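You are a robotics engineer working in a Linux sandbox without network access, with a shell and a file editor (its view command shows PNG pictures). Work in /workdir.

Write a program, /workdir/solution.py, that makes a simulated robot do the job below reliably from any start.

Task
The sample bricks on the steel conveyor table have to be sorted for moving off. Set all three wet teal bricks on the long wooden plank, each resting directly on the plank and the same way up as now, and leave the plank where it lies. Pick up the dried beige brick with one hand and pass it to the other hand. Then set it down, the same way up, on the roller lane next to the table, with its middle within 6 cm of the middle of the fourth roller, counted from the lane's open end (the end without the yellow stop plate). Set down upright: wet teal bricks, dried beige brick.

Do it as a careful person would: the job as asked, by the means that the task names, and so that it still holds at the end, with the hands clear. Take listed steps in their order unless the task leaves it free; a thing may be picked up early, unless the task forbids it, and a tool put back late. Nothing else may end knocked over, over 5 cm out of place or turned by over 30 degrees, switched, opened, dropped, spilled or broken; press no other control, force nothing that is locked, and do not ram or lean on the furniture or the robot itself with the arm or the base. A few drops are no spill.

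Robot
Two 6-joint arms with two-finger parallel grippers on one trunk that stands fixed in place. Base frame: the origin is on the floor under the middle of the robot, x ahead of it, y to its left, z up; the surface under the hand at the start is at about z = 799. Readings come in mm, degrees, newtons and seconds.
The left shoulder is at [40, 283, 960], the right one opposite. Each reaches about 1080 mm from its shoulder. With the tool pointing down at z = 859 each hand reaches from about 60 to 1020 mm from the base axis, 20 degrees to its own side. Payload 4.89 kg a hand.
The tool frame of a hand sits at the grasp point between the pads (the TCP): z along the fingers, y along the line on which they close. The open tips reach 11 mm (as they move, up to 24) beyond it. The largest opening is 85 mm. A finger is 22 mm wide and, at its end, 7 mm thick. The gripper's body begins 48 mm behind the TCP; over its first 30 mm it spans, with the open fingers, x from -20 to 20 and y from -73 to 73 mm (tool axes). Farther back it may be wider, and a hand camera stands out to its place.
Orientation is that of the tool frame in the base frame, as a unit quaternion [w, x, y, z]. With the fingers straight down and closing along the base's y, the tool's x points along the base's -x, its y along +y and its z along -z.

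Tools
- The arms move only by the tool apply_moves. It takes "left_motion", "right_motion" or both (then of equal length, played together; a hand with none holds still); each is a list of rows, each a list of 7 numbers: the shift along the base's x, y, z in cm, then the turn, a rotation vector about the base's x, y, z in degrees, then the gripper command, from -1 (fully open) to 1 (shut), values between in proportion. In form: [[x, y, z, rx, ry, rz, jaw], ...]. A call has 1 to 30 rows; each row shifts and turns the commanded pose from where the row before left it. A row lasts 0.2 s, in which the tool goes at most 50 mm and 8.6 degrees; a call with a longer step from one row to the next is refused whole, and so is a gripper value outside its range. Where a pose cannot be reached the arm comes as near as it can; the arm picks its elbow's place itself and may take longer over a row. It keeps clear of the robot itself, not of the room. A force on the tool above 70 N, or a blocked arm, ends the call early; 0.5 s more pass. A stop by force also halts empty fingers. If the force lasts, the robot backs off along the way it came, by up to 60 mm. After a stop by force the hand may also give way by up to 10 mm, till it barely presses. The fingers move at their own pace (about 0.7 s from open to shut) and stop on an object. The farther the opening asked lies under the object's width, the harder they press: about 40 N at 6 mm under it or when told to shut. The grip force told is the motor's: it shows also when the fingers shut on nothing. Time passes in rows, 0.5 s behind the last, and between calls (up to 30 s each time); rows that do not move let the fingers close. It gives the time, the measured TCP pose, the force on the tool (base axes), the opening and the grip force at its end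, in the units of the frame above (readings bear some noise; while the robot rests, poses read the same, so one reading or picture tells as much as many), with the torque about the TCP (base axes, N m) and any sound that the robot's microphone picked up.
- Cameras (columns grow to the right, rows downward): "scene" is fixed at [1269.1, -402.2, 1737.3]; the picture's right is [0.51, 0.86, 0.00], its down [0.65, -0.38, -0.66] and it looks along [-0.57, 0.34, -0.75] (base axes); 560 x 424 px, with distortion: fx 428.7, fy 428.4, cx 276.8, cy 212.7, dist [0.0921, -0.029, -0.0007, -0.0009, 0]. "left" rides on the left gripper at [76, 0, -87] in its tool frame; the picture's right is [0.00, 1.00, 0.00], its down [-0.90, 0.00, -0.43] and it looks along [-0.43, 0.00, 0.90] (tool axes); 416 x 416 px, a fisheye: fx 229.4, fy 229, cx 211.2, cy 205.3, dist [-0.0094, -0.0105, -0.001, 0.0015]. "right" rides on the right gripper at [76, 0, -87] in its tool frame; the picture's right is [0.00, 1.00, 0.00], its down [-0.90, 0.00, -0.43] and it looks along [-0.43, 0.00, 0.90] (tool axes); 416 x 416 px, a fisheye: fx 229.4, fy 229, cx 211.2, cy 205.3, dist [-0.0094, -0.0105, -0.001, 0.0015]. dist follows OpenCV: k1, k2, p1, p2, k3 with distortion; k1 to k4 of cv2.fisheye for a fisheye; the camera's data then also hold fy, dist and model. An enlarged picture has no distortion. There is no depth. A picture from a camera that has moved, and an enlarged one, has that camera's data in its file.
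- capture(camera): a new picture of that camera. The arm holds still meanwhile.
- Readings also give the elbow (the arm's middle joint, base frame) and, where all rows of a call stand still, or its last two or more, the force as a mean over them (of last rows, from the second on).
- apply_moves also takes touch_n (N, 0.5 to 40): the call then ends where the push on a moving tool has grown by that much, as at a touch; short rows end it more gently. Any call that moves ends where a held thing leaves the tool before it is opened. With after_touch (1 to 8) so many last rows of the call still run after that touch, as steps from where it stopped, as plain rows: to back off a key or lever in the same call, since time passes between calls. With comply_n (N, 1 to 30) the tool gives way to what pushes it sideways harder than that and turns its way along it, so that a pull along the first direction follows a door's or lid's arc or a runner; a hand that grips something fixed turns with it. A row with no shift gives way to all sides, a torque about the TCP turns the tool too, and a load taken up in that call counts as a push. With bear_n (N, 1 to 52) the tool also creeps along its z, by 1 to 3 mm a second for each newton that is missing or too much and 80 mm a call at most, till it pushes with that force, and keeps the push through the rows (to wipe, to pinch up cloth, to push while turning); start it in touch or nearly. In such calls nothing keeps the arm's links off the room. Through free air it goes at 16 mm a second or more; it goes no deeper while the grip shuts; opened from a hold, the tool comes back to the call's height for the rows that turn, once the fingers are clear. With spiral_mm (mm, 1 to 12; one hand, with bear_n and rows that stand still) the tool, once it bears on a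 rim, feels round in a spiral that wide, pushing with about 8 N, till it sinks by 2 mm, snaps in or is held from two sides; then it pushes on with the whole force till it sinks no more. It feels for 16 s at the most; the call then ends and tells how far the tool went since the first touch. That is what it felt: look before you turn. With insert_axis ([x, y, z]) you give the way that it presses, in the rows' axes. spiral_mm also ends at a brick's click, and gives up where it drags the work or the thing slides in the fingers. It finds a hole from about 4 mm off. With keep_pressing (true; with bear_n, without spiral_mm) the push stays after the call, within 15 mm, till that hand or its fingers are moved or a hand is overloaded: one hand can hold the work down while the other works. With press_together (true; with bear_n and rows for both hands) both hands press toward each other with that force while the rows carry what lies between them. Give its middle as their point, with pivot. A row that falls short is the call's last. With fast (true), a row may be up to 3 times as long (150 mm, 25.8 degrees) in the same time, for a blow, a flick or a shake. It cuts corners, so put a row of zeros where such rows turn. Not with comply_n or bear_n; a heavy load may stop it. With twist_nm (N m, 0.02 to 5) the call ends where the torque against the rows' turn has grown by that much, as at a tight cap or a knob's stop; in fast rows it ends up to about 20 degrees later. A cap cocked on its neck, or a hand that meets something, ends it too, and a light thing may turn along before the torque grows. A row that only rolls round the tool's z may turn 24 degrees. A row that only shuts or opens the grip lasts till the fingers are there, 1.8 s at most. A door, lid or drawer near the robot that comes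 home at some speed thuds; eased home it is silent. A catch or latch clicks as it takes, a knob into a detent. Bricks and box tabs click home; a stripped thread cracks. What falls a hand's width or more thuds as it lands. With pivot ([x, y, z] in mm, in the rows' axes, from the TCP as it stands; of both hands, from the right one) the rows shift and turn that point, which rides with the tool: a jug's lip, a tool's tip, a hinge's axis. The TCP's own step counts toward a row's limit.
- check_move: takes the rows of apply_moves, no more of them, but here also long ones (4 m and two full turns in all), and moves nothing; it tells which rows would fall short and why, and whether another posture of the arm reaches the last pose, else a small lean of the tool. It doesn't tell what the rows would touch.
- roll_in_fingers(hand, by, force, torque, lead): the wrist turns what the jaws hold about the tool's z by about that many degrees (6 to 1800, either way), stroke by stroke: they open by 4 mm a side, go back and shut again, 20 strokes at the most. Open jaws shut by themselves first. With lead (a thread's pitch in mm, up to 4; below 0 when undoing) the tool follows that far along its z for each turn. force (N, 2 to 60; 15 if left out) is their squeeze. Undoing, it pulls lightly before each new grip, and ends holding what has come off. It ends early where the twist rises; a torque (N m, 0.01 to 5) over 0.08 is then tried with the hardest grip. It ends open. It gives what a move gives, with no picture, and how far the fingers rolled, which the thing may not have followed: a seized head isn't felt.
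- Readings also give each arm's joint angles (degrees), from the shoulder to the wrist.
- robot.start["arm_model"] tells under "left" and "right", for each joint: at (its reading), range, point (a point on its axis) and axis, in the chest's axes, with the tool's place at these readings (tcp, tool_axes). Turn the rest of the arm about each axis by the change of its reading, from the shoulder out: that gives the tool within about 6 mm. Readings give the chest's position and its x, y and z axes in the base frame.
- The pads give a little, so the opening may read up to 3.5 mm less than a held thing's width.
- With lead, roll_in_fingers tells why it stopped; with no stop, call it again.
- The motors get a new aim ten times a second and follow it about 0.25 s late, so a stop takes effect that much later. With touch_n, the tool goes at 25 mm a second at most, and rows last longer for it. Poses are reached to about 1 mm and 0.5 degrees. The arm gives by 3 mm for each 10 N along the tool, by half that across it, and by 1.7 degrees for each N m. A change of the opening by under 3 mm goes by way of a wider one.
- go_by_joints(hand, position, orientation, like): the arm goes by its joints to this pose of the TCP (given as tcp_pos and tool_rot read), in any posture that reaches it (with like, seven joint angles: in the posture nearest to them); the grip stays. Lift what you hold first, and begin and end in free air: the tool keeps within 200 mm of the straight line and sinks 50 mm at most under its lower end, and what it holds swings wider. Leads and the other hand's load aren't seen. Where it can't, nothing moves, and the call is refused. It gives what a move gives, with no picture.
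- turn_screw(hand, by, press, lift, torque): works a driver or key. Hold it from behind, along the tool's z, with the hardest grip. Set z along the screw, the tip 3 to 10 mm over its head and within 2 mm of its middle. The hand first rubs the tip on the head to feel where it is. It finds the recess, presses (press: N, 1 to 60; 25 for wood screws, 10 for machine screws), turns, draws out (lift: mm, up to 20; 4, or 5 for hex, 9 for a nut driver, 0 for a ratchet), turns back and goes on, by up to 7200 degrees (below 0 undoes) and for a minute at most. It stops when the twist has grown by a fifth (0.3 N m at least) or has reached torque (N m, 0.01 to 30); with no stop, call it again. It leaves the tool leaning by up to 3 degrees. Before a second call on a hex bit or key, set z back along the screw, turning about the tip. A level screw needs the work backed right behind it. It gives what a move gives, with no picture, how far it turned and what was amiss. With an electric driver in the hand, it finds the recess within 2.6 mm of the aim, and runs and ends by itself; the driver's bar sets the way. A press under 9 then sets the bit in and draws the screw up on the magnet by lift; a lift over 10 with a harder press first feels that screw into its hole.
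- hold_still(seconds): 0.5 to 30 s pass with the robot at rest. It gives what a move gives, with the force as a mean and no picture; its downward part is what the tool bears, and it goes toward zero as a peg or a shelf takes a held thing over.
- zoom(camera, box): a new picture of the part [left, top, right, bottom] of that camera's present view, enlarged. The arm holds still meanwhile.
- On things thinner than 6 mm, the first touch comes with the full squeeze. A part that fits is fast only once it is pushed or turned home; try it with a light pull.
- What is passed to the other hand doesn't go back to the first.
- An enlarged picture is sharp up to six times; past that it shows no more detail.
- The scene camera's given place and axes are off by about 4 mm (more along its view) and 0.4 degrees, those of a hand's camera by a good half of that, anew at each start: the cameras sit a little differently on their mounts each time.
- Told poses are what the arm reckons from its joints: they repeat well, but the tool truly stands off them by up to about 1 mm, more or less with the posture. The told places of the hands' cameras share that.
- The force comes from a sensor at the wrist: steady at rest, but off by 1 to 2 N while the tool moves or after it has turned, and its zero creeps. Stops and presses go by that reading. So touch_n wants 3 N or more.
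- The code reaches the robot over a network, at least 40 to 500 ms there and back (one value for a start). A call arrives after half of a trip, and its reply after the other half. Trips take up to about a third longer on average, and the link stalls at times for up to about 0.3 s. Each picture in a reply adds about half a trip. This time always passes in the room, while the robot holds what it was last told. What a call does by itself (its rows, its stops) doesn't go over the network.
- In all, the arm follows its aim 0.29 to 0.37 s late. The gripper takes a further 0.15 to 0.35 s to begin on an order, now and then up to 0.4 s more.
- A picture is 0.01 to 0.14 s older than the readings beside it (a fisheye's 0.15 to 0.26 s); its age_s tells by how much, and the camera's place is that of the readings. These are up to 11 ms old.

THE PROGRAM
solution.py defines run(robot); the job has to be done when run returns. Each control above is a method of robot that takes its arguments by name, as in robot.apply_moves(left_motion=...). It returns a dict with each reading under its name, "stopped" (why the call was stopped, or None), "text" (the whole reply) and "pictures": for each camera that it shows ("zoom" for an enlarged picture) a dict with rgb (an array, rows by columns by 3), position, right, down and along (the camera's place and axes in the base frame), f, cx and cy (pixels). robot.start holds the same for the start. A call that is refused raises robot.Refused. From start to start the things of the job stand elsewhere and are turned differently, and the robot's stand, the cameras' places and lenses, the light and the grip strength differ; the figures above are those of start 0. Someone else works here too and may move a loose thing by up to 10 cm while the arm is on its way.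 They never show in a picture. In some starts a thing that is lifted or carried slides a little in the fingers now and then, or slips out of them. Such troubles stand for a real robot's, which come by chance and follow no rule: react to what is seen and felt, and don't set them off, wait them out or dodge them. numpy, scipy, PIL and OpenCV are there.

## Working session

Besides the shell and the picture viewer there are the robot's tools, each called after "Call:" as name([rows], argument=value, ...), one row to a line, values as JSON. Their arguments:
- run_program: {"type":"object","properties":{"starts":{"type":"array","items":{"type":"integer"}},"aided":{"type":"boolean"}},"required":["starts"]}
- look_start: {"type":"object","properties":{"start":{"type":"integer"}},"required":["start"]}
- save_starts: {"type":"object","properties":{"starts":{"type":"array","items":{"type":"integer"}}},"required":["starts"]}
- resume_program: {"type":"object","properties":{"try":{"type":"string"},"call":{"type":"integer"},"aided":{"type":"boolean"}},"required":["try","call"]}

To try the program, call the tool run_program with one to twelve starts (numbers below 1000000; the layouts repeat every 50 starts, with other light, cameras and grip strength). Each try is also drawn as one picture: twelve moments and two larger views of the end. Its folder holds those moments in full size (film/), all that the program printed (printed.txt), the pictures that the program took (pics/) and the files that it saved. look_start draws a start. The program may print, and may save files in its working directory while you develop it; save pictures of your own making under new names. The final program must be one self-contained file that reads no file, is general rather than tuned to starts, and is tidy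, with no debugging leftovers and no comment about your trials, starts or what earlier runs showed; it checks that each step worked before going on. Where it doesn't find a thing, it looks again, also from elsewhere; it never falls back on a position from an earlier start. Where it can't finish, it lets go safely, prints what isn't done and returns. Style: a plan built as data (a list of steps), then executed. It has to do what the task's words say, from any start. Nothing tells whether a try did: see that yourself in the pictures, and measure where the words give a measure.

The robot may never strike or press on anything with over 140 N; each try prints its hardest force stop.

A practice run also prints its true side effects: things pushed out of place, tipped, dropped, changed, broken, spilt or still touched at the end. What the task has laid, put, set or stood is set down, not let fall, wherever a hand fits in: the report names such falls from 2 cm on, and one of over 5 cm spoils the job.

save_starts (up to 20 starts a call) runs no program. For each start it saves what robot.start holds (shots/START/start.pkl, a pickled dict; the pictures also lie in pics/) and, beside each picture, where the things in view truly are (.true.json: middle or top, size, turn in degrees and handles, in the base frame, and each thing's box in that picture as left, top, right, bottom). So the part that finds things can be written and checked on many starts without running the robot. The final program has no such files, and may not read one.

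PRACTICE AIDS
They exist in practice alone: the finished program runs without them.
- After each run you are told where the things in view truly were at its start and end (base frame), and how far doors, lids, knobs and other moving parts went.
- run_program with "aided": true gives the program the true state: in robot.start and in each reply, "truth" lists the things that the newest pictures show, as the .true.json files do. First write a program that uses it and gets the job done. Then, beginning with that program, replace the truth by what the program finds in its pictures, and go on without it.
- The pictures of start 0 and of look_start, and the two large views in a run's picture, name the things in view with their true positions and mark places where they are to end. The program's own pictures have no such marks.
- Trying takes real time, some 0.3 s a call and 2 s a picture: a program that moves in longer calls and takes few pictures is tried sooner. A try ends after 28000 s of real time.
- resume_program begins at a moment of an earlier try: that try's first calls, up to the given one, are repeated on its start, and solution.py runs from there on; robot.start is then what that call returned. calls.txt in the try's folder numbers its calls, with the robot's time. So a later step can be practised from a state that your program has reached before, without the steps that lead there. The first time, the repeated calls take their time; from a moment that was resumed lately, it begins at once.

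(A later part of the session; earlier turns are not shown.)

Call:
run_program(starts=[9,2,5,6,14,22], aided=true)

```text
start 9: the program ran to its end; ended at 190 s after 88 calls; force stops 0; side effects: none; picture: runs/011_start9/film.png
truly, at the start (base frame, mm): wet brick middle [721.0, 218.0, 860.0], turned -178.0 degrees; wooden plank middle [988.0, 300.0, 811.0], turned 0.0 degrees; wet brick middle [728.0, -10.0, 860.0], turned 0.0 degrees; wet brick middle [693.0, 92.0, 860.0], turned 177.0 degrees; dried brick middle [763.0, 596.0, 856.0], turned 159.0 degrees; roller lane top [620.0, -330.0, 800.0], turned -90.0 degrees; fourth lane roller middle [657.0, -330.0, 780.0], turned to 0.0 degrees (shut 0.0, open 360.0); third lane roller middle [613.0, -330.0, 780.0], turned to 0.0 degrees (shut 0.0, open 360.0); fifth lane roller middle [701.0, -330.0, 780.0], turned to 0.0 degrees (shut 0.0, open 360.0); second lane roller middle [569.0, -330.0, 780.0], turned to 0.0 degrees (shut 0.0, open 360.0); sixth lane roller middle [745.0, -330.0, 780.0], turned to 0.0 degrees (shut 0.0, open 360.0); first lane roller middle [525.0, -330.0, 780.0], turned to 0.0 degrees (shut 0.0, open 360.0); seventh lane roller middle [789.0, -330.0, 780.0], turned to 0.0 degrees (shut 0.0, open 360.0); eighth lane roller middle [833.0, -330.0, 780.0], turned to 0.0 degrees (shut 0.0, open 360.0); ninth lane roller middle [877.0, -330.0, 780.0], turned to 0.0 degrees (shut 0.0, open 360.0); tenth lane roller middle [921.0, -330.0, 780.0], turned to 0.0 degrees (shut 0.0, open 360.0)
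truly, at the end (base frame, mm): wet brick middle [952.0, 420.0, 882.0], turned 180.0 degrees; wooden plank middle [989.0, 300.0, 811.0], turned 0.0 degrees; wet brick middle [728.0, -10.0, 860.0], turned 0.0 degrees; wet brick middle [956.0, 290.0, 882.0], turned -180.0 degrees; dried brick middle [763.0, 596.0, 856.0], turned 159.0 degrees; roller lane top [620.0, -330.0, 800.0], turned -90.0 degrees
truly, parts that move: fourth lane roller turns from 0 (shut) to 360 (open) degrees: 0 at the start, 0 to 0 on the way, 0 at the end; third lane roller turns from 0 (shut) to 360 (open) degrees: 0 at the start, 0 to 0 on the way, 0 at the end; fifth lane roller turns from 0 (shut) to 360 (open) degrees: 0 at the start, 0 to 0 on the way, 0 at the end; second lane roller turns from 0 (shut) to 360 (open) degrees: 0 at the start, 0 to 0 on the way, 0 at the end; sixth lane roller turns from 0 (shut) to 360 (open) degrees: 0 at the start, 0 to 0 on the way, 0 at the end; first lane roller turns from 0 (shut) to 360 (open) degrees: 0 at the start, 0 to 0 on the way, 0 at the end; seventh lane roller turns from 0 (shut) to 360 (open) degrees: 0 at the start, 0 to 0 on the way, 0 at the end; eighth lane roller turns from 0 (shut) to 360 (open) degrees: 0 at the start, 0 to 0 on the way, 0 at the end
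'wet', 956.0, 290.0, 882.0, -180.0, 0), ('woo', 989.0, 300.0, 811.0, 0.0, 0)] [ 657. -330.]
Could not set the third wet brick on the plank: no way leads to a free place on the plank
   survey [('dri', 763.0, 596.0, 856.0, 159.0, 0), ('wet', 728.0, -10.0, 860.0, 0.0, 0), ('wet', 952.0, 420.0, 882.0, 180.0, 0), ('wet', 956.0, 290.0, 882.0, -180.0, 0), ('woo', 989.0, 300.0, 811.0, 0.0, 0)] [ 657. -330.]
Could not set the third wet brick on the plank: no way leads to a free place on the plank
Not done: set the third wet brick on the plank; pick up the dried brick with the left hand; bring the dried brick to the right hand; pass the dried brick to the right hand; set the dried brick on the lane
.
.
.
.
.
.
.
.
.
.
.
.
.
.
.
.
.
.
.
.
.
.
.
.
.
.
.
.
.
.
.
.
.
.
.
.
.
.
.
.
.
.
.
.
.
.
.
.
.
.
.
.
.
.
.
.
.
.
.
.
.
.
.
.
.
.
.
.
.
.
.
.
.
.
.
.
.
.
.
.
.
.
.
.
.
.
.
.
.
.
.
.
.
.
.
.
.
.
.
.
.
.
.
.
.
.
.
.
.
.
.
.
.
.
.
.
.
.
.
.
.
.
.
.
.
.
.
.
.
.
.
.
.
.
.
.
.
.
.
.
.
.
.
.
.
.
.
.
.
.
.
.
.
.
.
.
.
.
.
.
.
.
.
.
.
.
.
.
.
.
.
.
.
.
.
.
.
.
.
.
.
.
.
.
.
.
.
.
.
.
.
.
.
.
.
.
.
.
.
.
.
.
.
.
.
.
.
.
.
.
.
.
.
.
.
.
.
.
.
.
.
.
.
.
.
.
.
.
.
.
.
.
.
.
.
.
.
.
.
.
.
.
.
.
.
.
.
.
.
.
.
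.
.
.
.
.
.
.
.
.
.
.
.
.
.
.
.
.
.
.
.
.
.
.
.
.
.
.
.
.
.
.
.
.
.
.
.
.
.
.
.
.
.
.
.
.
.
.
.
.
.
.
.
.
.
.
.
.
.
.
.
.
.
.
.
.
.
.
.
.
.
.
.
.
.
.
.
.
.
.
.
.
.
.
.
.
.
.
.
.
.
.
.
.
.
.
.
.
.
.
.
.
.
.
.
.
.
.
.
.
.
.
.
.
.
.
.
.
.
.
.
.
.
.
.
.
.
.
.
.
.
.
.
.
.
.
.
.
.
.
.
.
.
.
.
.
.
.
.
.
.
.
.
.
.
.
.
.
.
.
.
.
.
.
.
.
.
.
.
.
.
.
.
.
.
.
.
.
.
.
.
.
.
.
.
.
.
.
.
.
.
.
.
.
.
.
.
.
.
.
.
.
.
.
.
.
.
.
.
.
.
.
.
.
.
.
.
.
.
.
.
.
.
.
.
.
.
.
.
.
.
.
.
.
.
.
.
.
.
.
.
.
.
.
.
.
.
.
.
.
.
.
.
.
.
.
.
.
.
.
.
.
.
.
.
.
.
.
.
.
.
.
.
.
.
.
.
.
.
.
.
.
.
.
.
.
.
.
.
.
.
.
.
.
.
.
.
.
.
.
.
.
.
.
.
.
.
.
.
.
.
.
.
.
.
.
.
.
.
.
.
.
.
.
.
.
.
.
.
.
.
.
.
.
.
.
.
.
.
.
.
.
.
.
.
.
.
.
.
.
.
.
.
.
.
.
.
.
.
.
.
.
.
.
.
.
.
.
.
.
.
.
.
.
.
.
.
.
.
.
.
.
.
.
.
.
.
.
.
.
.
.
.
.
.
.
.
.
.
.
.
.
.
.
.
.
.
.
.
.
.
.
.
.
.
.
.
.
.
.
.
.
.
.
.
.
.
.
.
.
.
.
.
.
.
.
.
.
.
.
.
.
.
.
.
.
.
.
.
.
.
.
.
.
.
.
.
.
.
.
.
.
.
.
.
.
.
.
.
.
.
.
.
.
.
.
.
.
.
.
.
.
.
.
.
.
.
.
.
.
.
.
.
.
.
.
.
.
.
.
.
.
.
.
.
.
.
.
.
.
.
.
.
.
.
.
.
.
.
.
.
.
.
.
.
.
.
.
.
.
.
.
.
.
.
.
.
.
.
.
.
.
.
.
.
.
.
.
.
.
.
.
.
.
.
.
.
.
.
.
.
.
.
.
.
.
.
.
.
.
.
.
.
.
.
.
.
.
.
.
.
.
.
.
.
.
.
.
.
.
.
.
.
.
.
.
.
.
.
.
.
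.
.
.
.
.
.
.
.
.
.
.
.
.
.
.
.
.
.
.
.
.
.
.
.
.
.
.
.
.
.
.
.
.
.
.
.
.
.
.
.
.
.
.
.
.
.
.
.
.

start 2: the program ran to its end; ended at 332 s after 122 calls; force stops 0; side effects: none; picture: runs/011_start2/film.png
truly, at the start (base frame, mm): wet brick middle [587.0, 424.0, 860.0], turned 0.0 degrees; wooden plank middle [830.0, 425.0, 811.0], turned 0.0 degrees; wet brick middle [672.0, -43.0, 860.0], turned 19.0 degrees; wet brick middle [589.0, 255.0, 860.0], turned -16.0 degrees; dried brick middle [624.0, 696.0, 856.0], turned -104.0 degrees; roller lane top [570.0, -330.0, 800.0], turned -90.0 degrees; second lane roller middle [519.0, -330.0, 780.0], turned to 0.0 degrees (shut 0.0, open 360.0); first lane roller middle [475.0, -330.0, 780.0], turned to 0.0 degrees (shut 0.0, open 360.0); third lane roller middle [563.0, -330.0, 780.0], turned to 0.0 degrees (shut 0.0, open 360.0); fourth lane roller middle [607.0, -330.0, 780.0], turned to 0.0 degrees (shut 0.0, open 360.0); fifth lane roller middle [651.0, -330.0, 780.0], turned to 0.0 degrees (shut 0.0, open 360.0); sixth lane roller middle [695.0, -330.0, 780.0], turned to 0.0 degrees (shut 0.0, open 360.0); seventh lane roller middle [739.0, -330.0, 780.0], turned to 0.0 degrees (shut 0.0, open 360.0); eighth lane roller middle [783.0, -330.0, 780.0], turned to 0.0 degrees (shut 0.0, open 360.0)
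truly, at the end (base frame, mm): wet brick middle [808.0, 496.0, 882.0], turned 0.0 degrees; wooden plank middle [831.0, 425.0, 811.0], turned 0.0 degrees; wet brick middle [806.0, 306.0, 882.0], turned 0.0 degrees; wet brick middle [808.0, 164.0, 882.0], turned 0.0 degrees; dried brick middle [609.0, -330.0, 856.0], turned -180.0 degrees; roller lane top [570.0, -330.0, 800.0], turned -90.0 degrees; first lane roller middle [475.0, -330.0, 780.0], turned to -0.0 degrees (shut 0.0, open 360.0)
truly, parts that move: second lane roller turns from 0 (shut) to 360 (open) degrees: 0 at the start, 0 to 0 on the way, -0 at the end; first lane roller turns from 0 (shut) to 360 (open) degrees: 0 at the start, 0 to 0 on the way, -0 at the end; third lane roller turns from 0 (shut) to 360 (open) degrees: 0 at the start, 0 to 0 on the way, -0 at the end; fourth lane roller turns from 0 (shut) to 360 (open) degrees: 0 at the start, 0 to 0 on the way, -0 at the end; fifth lane roller turns from 0 (shut) to 360 (open) degrees: 0 at the start, 0 to 0 on the way, -0 at the end; sixth lane roller turns from 0 (shut) to 360 (open) degrees: 0 at the start, 0 to 0 on the way, -0 at the end; seventh lane roller turns from 0 (shut) to 360 (open) degrees: 0 at the start, 0 to 0 on the way, -0 at the end; eighth lane roller turns from 0 (shut) to 360 (open) degrees: 0 at the start, 0 to 0 on the way, -0 at the end
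0.1  -26.7] F [  0.6   1.1 -19. ] M [-0.33, 0.51, -0.03] w 71.2 g 27.8 | [612.0, -330.0, 856.0] y-180.0 t0 in [ -0.8  -0.2 -48.3] 
316 relax:377 r [ 590.7 -329.9  899.7    0.1   -0.   -27.3] F [ 4.3 -3.1 -6.1] M [0.35, 0.47, -0.36] w 71.2 g 28.0 | [612.0, -330.0, 856.0] y-180.0 t0 in [ -1.1  -0.1 -48.6] 
317 relax:377 r [ 590.7 -329.9  899.6    0.1   -0.   -27.4] F [ 4.3 -2.9  1.1] M [0.18, 0.13, 0.29] w 71.2 g 27.8 | [612.0, -330.0, 856.0] y-180.0 t0 in [ -1.2  -0.1 -48.5] 
   survey [('dri', 609.0, -330.0, 856.0, -180.0, 0), ('wet', 806.0, 306.0, 882.0, 0.0, 0), ('wet', 808.0, 164.0, 882.0, 0.0, 0), ('wet', 808.0, 496.0, 882.0, 0.0, 0), ('woo', 831.0, 425.0, 811.0, 0.0, 0)] [ 607. -330.]
.
.
.
.
.
.
.
.
.
.
.
.
.
.
.
.
.
.
.
.
.
.
.
.
.
.
.
.
.
.
.
.
.
.
.
.
.
.
.
.
.
.
.
.
.
.
.
.
.
.
.
.
.
.
.
.
.
.
.
.
.
.
.
.
.
.
.
.
.
.
.
.
.
.
.
.
.
.
.
.
.
.
.
.
.
.
.
.
.
.
.
.
.
.
.
.
.
.
.
.
.
.
.
.
.
.
.
.
.
.
.
.
.
.
.
.
.
.
.
.
.
.
.
.
.
.
.
.
.
.
.
.
.
.
.
.
.
.
.
.
.
.
.
.
.
.
.
.
.
.
.
.
.
.
.
.
.
.
.
.
.
.
.
.
.
.
.
.
.
.
.
.
.
.
.
.
.
.
.
.
.
.
.
.
.
.
.
.
.
.
.
.
.
.
.
.
.
.
.
.
.
.
.
.
.
.
.
.
.
.
.
.
.
.
.
.
.
.
.
.
.
.
.
.
.
.
.
.
.
.
.
.
.
.
.
.
.
.
.
.
.
.
.
.
.
.
.
.
.
.
.
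.
.
.
.
.
.
.
.
.
.
.
.
.
.
.
.
.
.
.
.
.
.
.
.
.
.
.
.
.
.
.
.
.
.
.
.
.
.
.
.
.
.
.
.
.
.
.
.
.
.
.
.
.
.
.
.
.
.
.
.
.
.
.
.
.
.
.
.
.
.
.
.
.
.
.
.
.
.
.
.
.
.
.
.
.
.
.
.
.
.
.
.
.
.
.
.
.
.
.
.
.
.
.
.
.
.
.
.
.
.
.
.
.
.
.
.
.
.
.
.
.
.
.
.
.
.
.
.
.
.
.
.
.
.
.
.
.
.
.
.
.
.
.
.
.
.
.
.
.
.
.
.
.
.
.
.
.
.
.
.
.
.
.
.
.
.
.
.
.
.
.
.
.
.
.
.
.
.
.
.
.
.
.
.
.
.
.
.
.
.
.
.
.
.
.
.
.
.
.
.
.
.
.
.
.
.
.
.
.
.
.
.
.
.
.
.
.
.
.
.
.
.
.
.
.
.
.
.
.
.
.
.
.
.
.
.
.
.
.
.
.
.
.
.
.
.
.
.
.
.
.
.
.
.
.
.
.
.
.
.
.
.
.
.
.
.
.
.
.
.
.
.
.
.
.
.
.
.
.
.
.
.
.
.
.
.
.
.
.
.
.
.
.
.
.
.
.
.
.
.
.
.
.
.
.
.
.
.
.
.
.
.
.
.
.
.
.
.
.
.
.
.
.
.
.
.
.
.
.
.
.
.
.
.
.
.
.
.
.
.
.
.
.
.
.
.
.
.
.
.
.
.
.
.
.
.
.
.
.
.
.
.
.
.
.
.
.
.
.
.
.
.
.
.
.
.
.
.
.
.
.
.
.
.
.
.
.
.
.
.
.
.
.
.
.
.
.
.
.
.
.
.
.
.
.
.
.
.
.
.
.
.
.
.
.
.
.
.
.
.
.
.
.
.
.
.
.
.
.
.
.
.
.
.
.
.
.
.
.
.
.
.
.
.
.
.
.
.
.
.
.
.
.
.
.
.
.
.
.
.
.
.
.
.
.
.
.
.
.
.
.
.
.
.
.
.
.
.
.
.
.
.
.
.
.
.
.
.
.
.
.
.
.
.
.
.
.
.
.
.
.
.
.
.
.
.
.
.
.
.
.
.
.
.
.
.
.
.
.
.
.
.
.
.
.
.
.
.
.
.
.
.
.
.
.
.
.
.
.
.
.
.
.
.
.
.
.
.
.
.
.
.
.
.
.
.
.
.
.
.
.
.
.
.
.
.
.
.
.
.
.
.
.
.
.
.
.
.
.
.
.
.
.
.
.
.
.
.
.
.
.
.
.
.
.
.
.
.
.
.
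.
.
.
.
.
.
.
.
.
.
.
.
.
.
.
.
.
.
.
.
.
.
.
.
.
.
.
.
.
.
.
.
.
.
.
.
.
.
.
.
.
.
.
.
.
.
.
.
.

start 5: the program ran to its end; ended at 281 s after 118 calls; force stops 0; side effects: none; picture: runs/011_start5/film.png
truly, at the start (base frame, mm): wet brick middle [611.0, 358.0, 860.0], turned -23.0 degrees; wooden plank middle [955.0, 300.0, 811.0], turned 0.0 degrees; wet brick middle [730.0, -70.0, 860.0], turned -6.0 degrees; wet brick middle [634.0, 122.0, 860.0], turned 168.0 degrees; dried brick middle [678.0, 717.0, 856.0], turned 124.0 degrees; roller lane top [620.0, -330.0, 800.0], turned -90.0 degrees; second lane roller middle [569.0, -330.0, 780.0], turned to 0.0 degrees (shut 0.0, open 360.0); third lane roller middle [613.0, -330.0, 780.0], turned to 0.0 degrees (shut 0.0, open 360.0); first lane roller middle [525.0, -330.0, 780.0], turned to 0.0 degrees (shut 0.0, open 360.0); fourth lane roller middle [657.0, -330.0, 780.0], turned to 0.0 degrees (shut 0.0, open 360.0); fifth lane roller middle [701.0, -330.0, 780.0], turned to 0.0 degrees (shut 0.0, open 360.0); sixth lane roller middle [745.0, -330.0, 780.0], turned to 0.0 degrees (shut 0.0, open 360.0); seventh lane roller middle [789.0, -330.0, 780.0], turned to 0.0 degrees (shut 0.0, open 360.0); eighth lane roller middle [833.0, -330.0, 780.0], turned to 0.0 degrees (shut 0.0, open 360.0)
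truly, at the end (base frame, mm): wet brick middle [934.0, 408.0, 882.0], turned 0.0 degrees; wooden plank middle [956.0, 300.0, 811.0], turned 0.0 degrees; wet brick middle [917.0, 62.0, 882.0], turned 0.0 degrees; wet brick middle [933.0, 223.0, 882.0], turned -180.0 degrees; dried brick middle [660.0, -329.0, 856.0], turned 0.0 degrees; roller lane top [620.0, -330.0, 800.0], turned -90.0 degrees
truly, parts that move: second lane roller turns from 0 (shut) to 360 (open) degrees: 0 at the start, 0 to 0.1 on the way, 0.1 at the end; third lane roller turns from 0 (shut) to 360 (open) degrees: 0 at the start, 0 to 0.1 on the way, 0.1 at the end; first lane roller turns from 0 (shut) to 360 (open) degrees: 0 at the start, 0 to 0.1 on the way, 0.1 at the end; fourth lane roller turns from 0 (shut) to 360 (open) degrees: 0 at the start, 0 to 0.1 on the way, 0.1 at the end; fifth lane roller turns from 0 (shut) to 360 (open) degrees: 0 at the start, 0 to 0.1 on the way, 0.1 at the end; sixth lane roller turns from 0 (shut) to 360 (open) degrees: 0 at the start, 0 to 0.1 on the way, 0.1 at the end; seventh lane roller turns from 0 (shut) to 360 (open) degrees: 0 at the start, 0 to 0.1 on the way, 0.1 at the end; eighth lane roller turns from 0 (shut) to 360 (open) degrees: 0 at the start, 0 to 0.1 on the way, 0.1 at the end
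0.     0.   -27.1] F [  2.    1.9 -21.1] M [-0.28, 0.49, -0.14] w 71.0 g 26.2 | [661.0, -329.0, 858.0] y0.0 t1 in [ -0.2   0.3 -45.9] 
265 relax:377 r [ 640.3 -329.   896.5    0.1   -0.1  -27.1] F [  2.9   4.1 -13. ] M [-0.49, 0.41, 0.12] w 71.0 g 25.8 | [661.0, -329.0, 856.0] y0.0 t0 in [  0.    0.1 -45.5] 
266 relax:377 r [ 640.3 -328.9  896.6   -0.1   -0.2  -27.3] F [-2.8  2.7 -1.2] M [-1.22, 0.5, 0.08] w 71.0 g 25.9 | [661.0, -329.0, 856.0] y0.0 t0 in [ -0.2   0.1 -45.6] 
   survey [('dri', 660.0, -329.0, 856.0, 0.0, 0), ('wet', 917.0, 62.0, 882.0, 0.0, 0), ('wet', 933.0, 223.0, 882.0, -180.0, 0), ('wet', 934.0, 408.0, 882.0, 0.0, 0), ('woo', 956.0, 300.0, 811.0, 0.0, 0)] [ 657. -330.]
.
.
.
.
.
.
.
.
.
.
.
.
.
.
.
.
.
.
.
.
.
.
.
.
.
.
.
.
.
.
.
.
.
.
.
.
.
.
.
.
.
.
.
.
.
.
.
.
.
.
.
.
.
.
.
.
.
.
.
.
.
.
.
.
.
.
.
.
.
.
.
.
.
.
.
.
.
.
.
.
.
.
.
.
.
.
.
.
.
.
.
.
.
.
.
.
.
.
.
.
.
.
.
.
.
.
.
.
.
.
.
.
.
.
.
.
.
.
.
.
.
.
.
.
.
.
.
.
.
.
.
.
.
.
.
.
.
.
.
.
.
.
.
.
.
.
.
.
.
.
.
.
.
.
.
.
.
.
.
.
.
.
.
.
.
.
.
.
.
.
.
.
.
.
.
.
.
.
.
.
.
.
.
.
.
.
.
.
.
.
.
.
.
.
.
.
.
.
.
.
.
.
.
.
.
.
.
.
.
.
.
.
.
.
.
.
.
.
.
.
.
.
.
.
.
.
.
.
.
.
.
.
.
.
.
.
.
.
.
.
.
.
.
.
.
.
.
.
.
.
.
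.
.
.
.
.
.
.
.
.
.
.
.
.
.
.
.
.
.
.
.
.
.
.
.
.
.
.
.
.
.
.
.
.
.
.
.
.
.
.
.
.
.
.
.
.
.
.
.
.
.
.
.
.
.
.
.
.
.
.
.
.
.
.
.
.
.
.
.
.
.
.
.
.
.
.
.
.
.
.
.
.
.
.
.
.
.
.
.
.
.
.
.
.
.
.
.
.
.
.
.
.
.
.
.
.
.
.
.
.
.
.
.
.
.
.
.
.
.
.
.
.
.
.
.
.
.
.
.
.
.
.
.
.
.
.
.
.
.
.
.
.
.
.
.
.
.
.
.
.
.
.
.
.
.
.
.
.
.
.
.
.
.
.
.
.
.
.
.
.
.
.
.
.
.
.
.
.
.
.
.
.
.
.
.
.
.
.
.
.
.
.
.
.
.
.
.
.
.
.
.
.
.
.
.
.
.
.
.
.
.
.
.
.
.
.
.
.
.
.
.
.
.
.
.
.
.
.
.
.
.
.
.
.
.
.
.
.
.
.
.
.
.
.
.
.
.
.
.
.
.
.
.
.
.
.
.
.
.
.
.
.
.
.
.
.
.
.
.
.
.
.
.
.
.
.
.
.
.
.
.
.
.
.
.
.
.
.
.
.
.
.
.
.
.
.
.
.
.
.
.
.
.
.
.
.
.
.
.
.
.
.
.
.
.
.
.
.
.
.
.
.
.
.
.
.
.
.
.
.
.
.
.
.
.
.
.
.
.
.
.
.
.
.
.
.
.
.
.
.
.
.
.
.
.
.
.
.
.
.
.
.
.
.
.
.
.
.
.
.
.
.
.
.
.
.
.
.
.
.
.
.
.
.
.
.
.
.
.
.
.
.
.
.
.
.
.
.
.
.
.
.
.
.
.
.
.
.
.
.
.
.
.
.
.
.
.
.
.
.
.
.
.
.
.
.
.
.
.
.
.
.
.
.
.
.
.
.
.
.
.
.
.
.
.
.
.
.
.
.
.
.
.
.
.
.
.
.
.
.
.
.
.
.
.
.
.
.
.
.
.
.
.
.
.
.
.
.
.
.
.
.
.
.
.
.
.
.
.
.
.
.
.
.
.
.
.
.
.
.
.
.
.
.
.
.
.
.
.
.
.
.
.
.
.
.
.
.
.
.
.
.
.
.
.
.
.
.
.
.
.
.
.
.
.
.
.
.
.
.
.
.
.
.
.
.
.
.
.
.
.
.
.
.
.
.
.
.
.
.
.
.
.
.
.
.
.
.
.
.
.
.
.
.
.
.
.
.
.
.
.
.
.
.
.
.
.
.
.
.
.
.
.
.
.
.
.
.
.
.
.
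.
.
.
.
.
.
.
.
.
.
.
.
.
.
.
.
.
.
.
.
.
.
.
.
.
.
.
.
.
.
.
.
.
.
.
.
.
.
.
.
.
.
.
.
.
.
.
.
.

start 6: the program ran to its end; ended at 352 s after 152 calls; force stops 0; side effects: none; picture: runs/011_start6/film.png
truly, at the start (base frame, mm): wet brick middle [577.0, 571.0, 860.0], turned -24.0 degrees; wooden plank middle [820.0, 493.0, 811.0], turned 180.0 degrees; wet brick middle [572.0, 107.0, 860.0], turned -160.0 degrees; wet brick middle [565.0, 268.0, 860.0], turned 176.0 degrees; dried brick middle [637.0, 899.0, 856.0], turned 101.0 degrees; roller lane top [570.0, -330.0, 800.0], turned -90.0 degrees; second lane roller middle [519.0, -330.0, 780.0], turned to 0.0 degrees (shut 0.0, open 360.0); third lane roller middle [563.0, -330.0, 780.0], turned to 0.0 degrees (shut 0.0, open 360.0); first lane roller middle [475.0, -330.0, 780.0], turned to 0.0 degrees (shut 0.0, open 360.0); fourth lane roller middle [607.0, -330.0, 780.0], turned to 0.0 degrees (shut 0.0, open 360.0); fifth lane roller middle [651.0, -330.0, 780.0], turned to 0.0 degrees (shut 0.0, open 360.0); sixth lane roller middle [695.0, -330.0, 780.0], turned to 0.0 degrees (shut 0.0, open 360.0); seventh lane roller middle [739.0, -330.0, 780.0], turned to 0.0 degrees (shut 0.0, open 360.0); eighth lane roller middle [783.0, -330.0, 780.0], turned to 0.0 degrees (shut 0.0, open 360.0); ninth lane roller middle [827.0, -330.0, 780.0], turned to 0.0 degrees (shut 0.0, open 360.0)
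truly, at the end (base frame, mm): wet brick middle [798.0, 623.0, 882.0], turned 0.0 degrees; wooden plank middle [821.0, 493.0, 811.0], turned 180.0 degrees; wet brick middle [796.0, 192.0, 882.0], turned -180.0 degrees; wet brick middle [799.0, 340.0, 882.0], turned -180.0 degrees; dried brick middle [609.0, -329.0, 856.0], turned 180.0 degrees; roller lane top [570.0, -330.0, 800.0], turned -90.0 degrees; first lane roller middle [475.0, -330.0, 780.0], turned to 0.0 degrees (shut 0.0, open 360.0)
truly, parts that move: second lane roller turns from 0 (shut) to 360 (open) degrees: 0 at the start, 0 to 0 on the way, 0 at the end; third lane roller turns from 0 (shut) to 360 (open) degrees: 0 at the start, 0 to 0 on the way, 0 at the end; first lane roller turns from 0 (shut) to 360 (open) degrees: 0 at the start, 0 to 0 on the way, 0 at the end; fourth lane roller turns from 0 (shut) to 360 (open) degrees: 0 at the start, 0 to 0 on the way, 0 at the end; fifth lane roller turns from 0 (shut) to 360 (open) degrees: 0 at the start, 0 to 0 on the way, 0 at the end; sixth lane roller turns from 0 (shut) to 360 (open) degrees: 0 at the start, 0 to 0 on the way, 0 at the end; seventh lane roller turns from 0 (shut) to 360 (open) degrees: 0 at the start, 0 to 0 on the way, 0 at the end; eighth lane roller turns from 0 (shut) to 360 (open) degrees: 0 at the start, 0 to 0 on the way, 0 at the end
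 -26.8] F [ -1.    2.  -22.7] M [-0.22, 0.23, 0.05] w 71.1 g 26.5 | [611.0, -330.0, 857.0] y-180.0 t0 in [ -0.3   0.1 -47. ] 
337 relax:377 r [ 590.  -330.1  898.8    0.2    0.2  -27. ] F [-0.5 -0.5 -6.9] M [-0.01, 0.11, -0.43] w 71.1 g 26.3 | [612.0, -330.0, 856.0] y-180.0 t0 in [  0.2  -0.1 -48.1] 
339 relax:377 r [ 590.  -330.   898.7    0.2    0.2  -27.2] F [2.5 1.3 1.8] M [-0.7, 0.16, 0.16] w 71.1 g 26.9 | [612.0, -330.0, 856.0] y-180.0 t0 in [  0.1  -0.2 -48. ] 
   survey [('dri', 609.0, -329.0, 856.0, 180.0, 0), ('wet', 796.0, 192.0, 882.0, -180.0, 0), ('wet', 798.0, 623.0, 882.0, 0.0, 0), ('wet', 799.0, 340.0, 882.0, -180.0, 0), ('woo', 821.0, 493.0, 811.0, 180.0, 0)] [ 607. -330.]
.
.
.
.
.
.
.
.
.
.
.
.
.
.
.
.
.
.
.
.
.
.
.
.
.
.
.
.
.
.
.
.
.
.
.
.
.
.
.
.
.
.
.
.
.
.
.
.
.
.
.
.
.
.
.
.
.
.
.
.
.
.
.
.
.
.
.
.
.
.
.
.
.
.
.
.
.
.
.
.
.
.
.
.
.
.
.
.
.
.
.
.
.
.
.
.
.
.
.
.
.
.
.
.
.
.
.
.
.
.
.
.
.
.
.
.
.
.
.
.
.
.
.
.
.
.
.
.
.
.
.
.
.
.
.
.
.
.
.
.
.
.
.
.
.
.
.
.
.
.
.
.
.
.
.
.
.
.
.
.
.
.
.
.
.
.
.
.
.
.
.
.
.
.
.
.
.
.
.
.
.
.
.
.
.
.
.
.
.
.
.
.
.
.
.
.
.
.
.
.
.
.
.
.
.
.
.
.
.
.
.
.
.
.
.
.
.
.
.
.
.
.
.
.
.
.
.
.
.
.
.
.
.
.
.
.
.
.
.
.
.
.
.
.
.
.
.
.
.
.
.
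.
.
.
.
.
.
.
.
.
.
.
.
.
.
.
.
.
.
.
.
.
.
.
.
.
.
.
.
.
.
.
.
.
.
.
.
.
.
.
.
.
.
.
.
.
.
.
.
.
.
.
.
.
.
.
.
.
.
.
.
.
.
.
.
.
.
.
.
.
.
.
.
.
.
.
.
.
.
.
.
.
.
.
.
.
.
.
.
.
.
.
.
.
.
.
.
.
.
.
.
.
.
.
.
.
.
.
.
.
.
.
.
.
.
.
.
.
.
.
.
.
.
.
.
.
.
.
.
.
.
.
.
.
.
.
.
.
.
.
.
.
.
.
.
.
.
.
.
.
.
.
.
.
.
.
.
.
.
.
.
.
.
.
.
.
.
.
.
.
.
.
.
.
.
.
.
.
.
.
.
.
.
.
.
.
.
.
.
.
.
.
.
.
.
.
.
.
.
.
.
.
.
.
.
.
.
.
.
.
.
.
.
.
.
.
.
.
.
.
.
.
.
.
.
.
.
.
.
.
.
.
.
.
.
.
.
.
.
.
.
.
.
.
.
.
.
.
.
.
.
.
.
.
.
.
.
.
.
.
.
.
.
.
.
.
.
.
.
.
.
.
.
.
.
.
.
.
.
.
.
.
.
.
.
.
.
.
.
.
.
.
.
.
.
.
.
.
.
.
.
.
.
.
.
.
.
.
.
.
.
.
.
.
.
.
.
.
.
.
.
.
.
.
.
.
.
.
.
.
.
.
.
.
.
.
.
.
.
.
.
.
.
.
.
.
.
.
.
.
.
.
.
.
.
.
.
.
.
.
.
.
.
.
.
.
.
.
.
.
.
.
.
.
.
.
.
.
.
.
.
.
.
.
.
.
.
.
.
.
.
.
.
.
.
.
.
.
.
.
.
.
.
.
.
.
.
.
.
.
.
.
.
.
.
.
.
.
.
.
.
.
.
.
.
.
.
.
.
.
.
.
.
.
.
.
.
.
.
.
.
.
.
.
.
.
.
.
.
.
.
.
.
.
.
.
.
.
.
.
.
.
.
.
.
.
.
.
.
.
.
.
.
.
.
.
.
.
.
.
.
.
.
.
.
.
.
.
.
.
.
.
.
.
.
.
.
.
.
.
.
.
.
.
.
.
.
.
.
.
.
.
.
.
.
.
.
.
.
.
.
.
.
.
.
.
.
.
.
.
.
.
.
.
.
.
.
.
.
.
.
.
.
.
.
.
.
.
.
.
.
.
.
.
.
.
.
.
.
.
.
.
.
.
.
.
.
.
.
.
.
.
.
.
.
.
.
.
.
.
.
.
.
.
.
.
.
.
.
.
.
.
.
.
.
.
.
.
.
.
.
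.
.
.
.
.
.
.
.
.
.
.
.
.
.
.
.
.
.
.
.
.
.
.
.
.
.
.
.
.
.
.
.
.
.
.
.
.
.
.
.
.
.
.
.
.
.
.
.
.

start 14: the program ran to its end; ended at 578 s after 230 calls; force stops 3, the hardest at 70 N; side effects: none; picture: runs/011_start14/film.png
truly, at the start (base frame, mm): wet brick middle [551.0, 561.0, 860.0], turned -142.0 degrees; wooden plank middle [795.0, 380.0, 811.0], turned -178.0 degrees; wet brick middle [578.0, 143.0, 860.0], turned 91.0 degrees; wet brick middle [559.0, 364.0, 860.0], turned 177.0 degrees; dried brick middle [525.0, 835.0, 856.0], turned 162.0 degrees; roller lane top [520.0, -330.0, 800.0], turned -90.0 degrees; third lane roller middle [513.0, -330.0, 780.0], turned to 0.0 degrees (shut 0.0, open 360.0); fourth lane roller middle [557.0, -330.0, 780.0], turned to 0.0 degrees (shut 0.0, open 360.0); second lane roller middle [469.0, -330.0, 780.0], turned to 0.0 degrees (shut 0.0, open 360.0); fifth lane roller middle [601.0, -330.0, 780.0], turned to 0.0 degrees (shut 0.0, open 360.0); first lane roller middle [425.0, -330.0, 780.0], turned to 0.0 degrees (shut 0.0, open 360.0); sixth lane roller middle [645.0, -330.0, 780.0], turned to 0.0 degrees (shut 0.0, open 360.0); seventh lane roller middle [689.0, -330.0, 780.0], turned to 0.0 degrees (shut 0.0, open 360.0); eighth lane roller middle [733.0, -330.0, 780.0], turned to 0.0 degrees (shut 0.0, open 360.0); ninth lane roller middle [777.0, -330.0, 780.0], turned to 0.0 degrees (shut 0.0, open 360.0); tenth lane roller middle [821.0, -330.0, 780.0], turned to 0.0 degrees (shut 0.0, open 360.0)
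truly, at the end (base frame, mm): wet brick middle [767.0, 521.0, 882.0], turned -178.0 degrees; wooden plank middle [796.0, 380.0, 811.0], turned -178.0 degrees; wet brick middle [778.0, 254.0, 882.0], turned -178.0 degrees; wet brick middle [774.0, 380.0, 882.0], turned -178.0 degrees; dried brick middle [563.0, -330.0, 856.0], turned -180.0 degrees; roller lane top [520.0, -330.0, 800.0], turned -90.0 degrees; first lane roller middle [425.0, -330.0, 780.0], turned to 1.4 degrees (shut 0.0, open 360.0); second lane roller middle [469.0, -330.0, 780.0], turned to 1.4 degrees (shut 0.0, open 360.0)
truly, parts that move: third lane roller turns from 0 (shut) to 360 (open) degrees: 0 at the start, 0 to 1.4 on the way, 1.4 at the end; fourth lane roller turns from 0 (shut) to 360 (open) degrees: 0 at the start, 0 to 1.4 on the way, 1.4 at the end; second lane roller turns from 0 (shut) to 360 (open) degrees: 0 at the start, 0 to 1.4 on the way, 1.4 at the end; fifth lane roller turns from 0 (shut) to 360 (open) degrees: 0 at the start, 0 to 1.4 on the way, 1.4 at the end; first lane roller turns from 0 (shut) to 360 (open) degrees: 0 at the start, 0 to 1.4 on the way, 1.4 at the end; sixth lane roller turns from 0 (shut) to 360 (open) degrees: 0 at the start, 0 to 1.4 on the way, 1.4 at the end; seventh lane roller turns from 0 (shut) to 360 (open) degrees: 0 at the start, 0 to 1.4 on the way, 1.4 at the end; eighth lane roller turns from 0 (shut) to 360 (open) degrees: 0 at the start, 0 to 1.4 on the way, 1.4 at the end
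 1.8 -31.3] M [-0.27, -0.24, 0.16] w 71.0 g 31.9 | [601.0, -330.0, 900.0] y-180.0 t24 in [  0.8   0.2 -50.3] 
562 set_on_la:576 r [ 543.2 -329.9  902.5    0.5    0.   -27.2] F [  4.4   2.1 -14.8] M [-0.47, -0.05, 0.48] w 71.0 g 31.9 | [565.0, -330.0, 856.0] y-180.0 t0 in [ -1.9  -0.3 -51.3] 
564 relax:377 r [ 542.5 -329.7  902.1    0.2   -0.1  -27.5] F [ 0.9  0.1 -0.2] M [0.49, -0.3, -0.25] w 71.0 g 31.8 | [565.0, -330.0, 856.0] y-180.0 t0 in [ -1.4  -0.3 -51.3] 
   survey [('dri', 563.0, -330.0, 856.0, -180.0, 0), ('wet', 767.0, 521.0, 882.0, -178.0, 0), ('wet', 774.0, 380.0, 882.0, -178.0, 0), ('wet', 778.0, 254.0, 882.0, -178.0, 0), ('woo', 796.0, 380.0, 811.0, -178.0, 0)] [ 557. -330.]
.
.
.
.
.
.
.
.
.
.
.
.
.
.
.
.
.
.
.
.
.
.
.
.
.
.
.
.
.
.
.
.
.
.
.
.
.
.
.
.
.
.
.
.
.
.
.
.
.
.
.
.
.
.
.
.
.
.
.
.
.
.
.
.
.
.
.
.
.
.
.
.
.
.
.
.
.
.
.
.
.
.
.
.
.
.
.
.
.
.
.
.
.
.
.
.
.
.
.
.
.
.
.
.
.
.
.
.
.
.
.
.
.
.
.
.
.
.
.
.
.
.
.
.
.
.
.
.
.
.
.
.
.
.
.
.
.
.
.
.
.
.
.
.
.
.
.
.
.
.
.
.
.
.
.
.
.
.
.
.
.
.
.
.
.
.
.
.
.
.
.
.
.
.
.
.
.
.
.
.
.
.
.
.
.
.
.
.
.
.
.
.
.
.
.
.
.
.
.
.
.
.
.
.
.
.
.
.
.
.
.
.
.
.
.
.
.
.
.
.
.
.
.
.
.
.
.
.
.
.
.
.
.
.
.
.
.
.
.
.
.
.
.
.
.
.
.
.
.
.
.
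.
.
.
.
.
.
.
.
.
.
.
.
.
.
.
.
.
.
.
.
.
.
.
.
.
.
.
.
.
.
.
.
.
.
.
.
.
.
.
.
.
.
.
.
.
.
.
.
.
.
.
.
.
.
.
.
.
.
.
.
.
.
.
.
.
.
.
.
.
.
.
.
.
.
.
.
.
.
.
.
.
.
.
.
.
.
.
.
.
.
.
.
.
.
.
.
.
.
.
.
.
.
.
.
.
.
.
.
.
.
.
.
.
.
.
.
.
.
.
.
.
.
.
.
.
.
.
.
.
.
.
.
.
.
.
.
.
.
.
.
.
.
.
.
.
.
.
.
.
.
.
.
.
.
.
.
.
.
.
.
.
.
.
.
.
.
.
.
.
.
.
.
.
.
.
.
.
.
.
.
.
.
.
.
.
.
.
.
.
.
.
.
.
.
.
.
.
.
.
.
.
.
.
.
.
.
.
.
.
.
.
.
.
.
.
.
.
.
.
.
.
.
.
.
.
.
.
.
.
.
.
.
.
.
.
.
.
.
.
.
.
.
.
.
.
.
.
.
.
.
.
.
.
.
.
.
.
.
.
.
.
.
.
.
.
.
.
.
.
.
.
.
.
.
.
.
.
.
.
.
.
.
.
.
.
.
.
.
.
.
.
.
.
.
.
.
.
.
.
.
.
.
.
.
.
.
.
.
.
.
.
.
.
.
.
.
.
.
.
.
.
.
.
.
.
.
.
.
.
.
.
.
.
.
.
.
.
.
.
.
.
.
.
.
.
.
.
.
.
.
.
.
.
.
.
.
.
.
.
.
.
.
.
.
.
.
.
.
.
.
.
.
.
.
.
.
.
.
.
.
.
.
.
.
.
.
.
.
.
.
.
.
.
.
.
.
.
.
.
.
.
.
.
.
.
.
.
.
.
.
.
.
.
.
.
.
.
.
.
.
.
.
.
.
.
.
.
.
.
.
.
.
.
.
.
.
.
.
.
.
.
.
.
.
.
.
.
.
.
.
.
.
.
.
.
.
.
.
.
.
.
.
.
.
.
.
.
.
.
.
.
.
.
.
.
.
.
.
.
.
.
.
.
.
.
.
.
.
.
.
.
.
.
.
.
.
.
.
.
.
.
.
.
.
.
.
.
.
.
.
.
.
.
.
.
.
.
.
.
.
.
.
.
.
.
.
.
.
.
.
.
.
.
.
.
.
.
.
.
.
.
.
.
.
.
.
.
.
.
.
.
.
.
.
.
.
.
.
.
.
.
.
.
.
.
.
.
.
.
.
.
.
.
.
.
.
.
.
.
.
.
.
.
.
.
.
.
.
.
.
.
.
.
.
.
.
.
.
.
.
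.
.
.
.
.
.
.
.
.
.
.
.
.
.
.
.
.
.
.
.
.
.
.
.
.
.
.
.
.
.
.
.
.
.
.
.
.
.
.
.
.
.
.
.
.
.
.
.
.

start 22: the program ran to its end; ended at 284 s after 122 calls; force stops 0; side effects: none; picture: runs/011_start22/film.png
truly, at the start (base frame, mm): wet brick middle [611.0, 516.0, 860.0], turned 92.0 degrees; wooden plank middle [800.0, 387.0, 811.0], turned 178.0 degrees; wet brick middle [580.0, 8.0, 860.0], turned -130.0 degrees; wet brick middle [570.0, 295.0, 860.0], turned 0.0 degrees; dried brick middle [601.0, 823.0, 856.0], turned -57.0 degrees; roller lane top [570.0, -330.0, 800.0], turned -90.0 degrees; third lane roller middle [563.0, -330.0, 780.0], turned to 0.0 degrees (shut 0.0, open 360.0); fourth lane roller middle [607.0, -330.0, 780.0], turned to 0.0 degrees (shut 0.0, open 360.0); second lane roller middle [519.0, -330.0, 780.0], turned to 0.0 degrees (shut 0.0, open 360.0); fifth lane roller middle [651.0, -330.0, 780.0], turned to 0.0 degrees (shut 0.0, open 360.0); first lane roller middle [475.0, -330.0, 780.0], turned to 0.0 degrees (shut 0.0, open 360.0); sixth lane roller middle [695.0, -330.0, 780.0], turned to 0.0 degrees (shut 0.0, open 360.0); seventh lane roller middle [739.0, -330.0, 780.0], turned to 0.0 degrees (shut 0.0, open 360.0); eighth lane roller middle [783.0, -330.0, 780.0], turned to 0.0 degrees (shut 0.0, open 360.0)
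truly, at the end (base frame, mm): wet brick middle [785.0, 610.0, 882.0], turned 178.0 degrees; wooden plank middle [800.0, 387.0, 811.0], turned 178.0 degrees; wet brick middle [769.0, 131.0, 882.0], turned -2.0 degrees; wet brick middle [779.0, 283.0, 882.0], turned -2.0 degrees; dried brick middle [609.0, -330.0, 856.0], turned -179.0 degrees; roller lane top [570.0, -330.0, 800.0], turned -90.0 degrees; first lane roller middle [475.0, -330.0, 780.0], turned to 0.0 degrees (shut 0.0, open 360.0)
truly, parts that move: third lane roller turns from 0 (shut) to 360 (open) degrees: 0 at the start, 0 to 0 on the way, 0 at the end; fourth lane roller turns from 0 (shut) to 360 (open) degrees: 0 at the start, 0 to 0 on the way, 0 at the end; second lane roller turns from 0 (shut) to 360 (open) degrees: 0 at the start, 0 to 0 on the way, 0 at the end; fifth lane roller turns from 0 (shut) to 360 (open) degrees: 0 at the start, 0 to 0 on the way, 0 at the end; first lane roller turns from 0 (shut) to 360 (open) degrees: 0 at the start, 0 to 0 on the way, 0 at the end; sixth lane roller turns from 0 (shut) to 360 (open) degrees: 0 at the start, 0 to 0 on the way, 0 at the end; seventh lane roller turns from 0 (shut) to 360 (open) degrees: 0 at the start, 0 to 0 on the way, 0 at the end; eighth lane roller turns from 0 (shut) to 360 (open) degrees: 0 at the start, 0 to 0 on the way, 0 at the end
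7.2] F [  3.1  -2.  -21.4] M [0.56, 0.42, -0.23] w 71.2 g 31.7 | [611.0, -330.0, 856.0] y-180.0 t0 in [ -2.1   0.1 -48.4] 
270 relax:377 r [ 590.4 -330.3  900.     0.4    0.   -27.9] F [-0.3 -5.3 -5.8] M [0.5, -0.19, -0.21] w 71.2 g 31.9 | [611.0, -330.0, 856.0] y-180.0 t0 in [ -2.4   0.1 -48.5] 
272 relax:377 r [ 590.4 -330.2  899.6    0.4    0.   -28. ] F [-0.8 -1.2  2.7] M [1.32, -0.04, -0.41] w 71.2 g 31.2 | [611.0, -330.0, 856.0] y-180.0 t0 in [ -2.3   0.  -48.2] 
   survey [('dri', 609.0, -330.0, 856.0, -179.0, 0), ('wet', 769.0, 131.0, 882.0, -2.0, 0), ('wet', 779.0, 283.0, 882.0, -2.0, 0), ('wet', 785.0, 610.0, 882.0, 178.0, 0), ('woo', 800.0, 387.0, 811.0, 178.0, 0)] [ 607. -330.]
.
.
.
.
.
.
.
.
.
.
.
.
.
.
.
.
.
.
.
.
.
.
.
.
.
.
.
.
.
.
.
.
.
.
.
.
.
.
.
.
.
.
.
.
.
.
.
.
.
.
.
.
.
.
.
.
.
.
.
.
.
.
.
.
.
.
.
.
.
.
.
.
.
.
.
.
.
.
.
.
.
.
.
.
.
.
.
.
.
.
.
.
.
.
.
.
.
.
.
.
.
.
.
.
.
.
.
.
.
.
.
.
.
.
.
.
.
.
.
.
.
.
.
.
.
.
.
.
.
.
.
.
.
.
.
.
.
.
.
.
.
.
.
.
.
.
.
.
.
.
.
.
.
.
.
.
.
.
.
.
.
.
.
.
.
.
.
.
.
.
.
.
.
.
.
.
.
.
.
.
.
.
.
.
.
.
.
.
.
.
.
.
.
.
.
.
.
.
.
.
.
.
.
.
.
.
.
.
.
.
.
.
.
.
.
.
.
.
.
.
.
.
.
.
.
.
.
.
.
.
.
.
.
.
.
.
.
.
.
.
.
.
.
.
.
.
.
.
.
.
.
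.
.
.
.
.
.
.
.
.
.
.
.
.
.
.
.
.
.
.
.
.
.
.
.
.
.
.
.
.
.
.
.
.
.
.
.
.
.
.
.
.
.
.
.
.
.
.
.
.
.
.
.
.
.
.
.
.
.
.
.
.
.
.
.
.
.
.
.
.
.
.
.
.
.
.
.
.
.
.
.
.
.
.
.
.
.
.
.
.
.
.
.
.
.
.
.
.
.
.
.
.
.
.
.
.
.
.
.
.
.
.
.
.
.
.
.
.
.
.
.
.
.
.
.
.
.
.
.
.
.
.
.
.
.
.
.
.
.
.
.
.
.
.
.
.
.
.
.
.
.
.
.
.
.
.
.
.
.
.
.
.
.
.
.
.
.
.
.
.
.
.
.
.
.
.
.
.
.
.
.
.
.
.
.
.
.
.
.
.
.
.
.
.
.
.
.
.
.
.
.
.
.
.
.
.
.
.
.
.
.
.
.
.
.
.
.
.
.
.
.
.
.
.
.
.
.
.
.
.
.
.
.
.
.
.
.
.
.
.
.
.
.
.
.
.
.
.
.
.
.
.
.
.
.
.
.
.
.
.
.
.
.
.
.
.
.
.
.
.
.
.
.
.
.
.
.
.
.
.
.
.
.
.
.
.
.
.
.
.
.
.
.
.
.
.
.
.
.
.
.
.
.
.
.
.
.
.
.
.
.
.
.
.
.
.
.
.
.
.
.
.
.
.
.
.
.
.
.
.
.
.
.
.
.
.
.
.
.
.
.
.
.
.
.
.
.
.
.
.
.
.
.
.
.
.
.
.
.
.
.
.
.
.
.
.
.
.
.
.
.
.
.
.
.
.
.
.
.
.
.
.
.
.
.
.
.
.
.
.
.
.
.
.
.
.
.
.
.
.
.
.
.
.
.
.
.
.
.
.
.
.
.
.
.
.
.
.
.
.
.
.
.
.
.
.
.
.
.
.
.
.
.
.
.
.
.
.
.
.
.
.
.
.
.
.
.
.
.
.
.
.
.
.
.
.
.
.
.
.
.
.
.
.
.
.
.
.
.
.
.
.
.
.
.
.
.
.
.
.
.
.
.
.
.
.
.
.
.
.
.
.
.
.
.
.
.
.
.
.
.
.
.
.
.
.
.
.
.
.
.
.
.
.
.
.
.
.
.
.
.
.
.
.
.
.
.
.
.
.
.
.
.
.
.
.
.
.
.
.
.
.
.
.
.
.
.
.
.
.
.
.
.
.
.
.
.
.
.
.
.
.
.
.
.
.
.
.
.
.
.
.
.
.
.
.
.
.
.
.
.
.
.
.
.
.
.
.
.
.
.
.
.
.
.
.
.
.
.
.
.
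.
.
.
.
.
.
.
.
.
.
.
.
.
.
.
.
.
.
.
.
.
.
.
.
.
.
.
.
.
.
.
.
.
.
.
.
.
.
.
.
.
.
.
.
.
.
.
.
.
```

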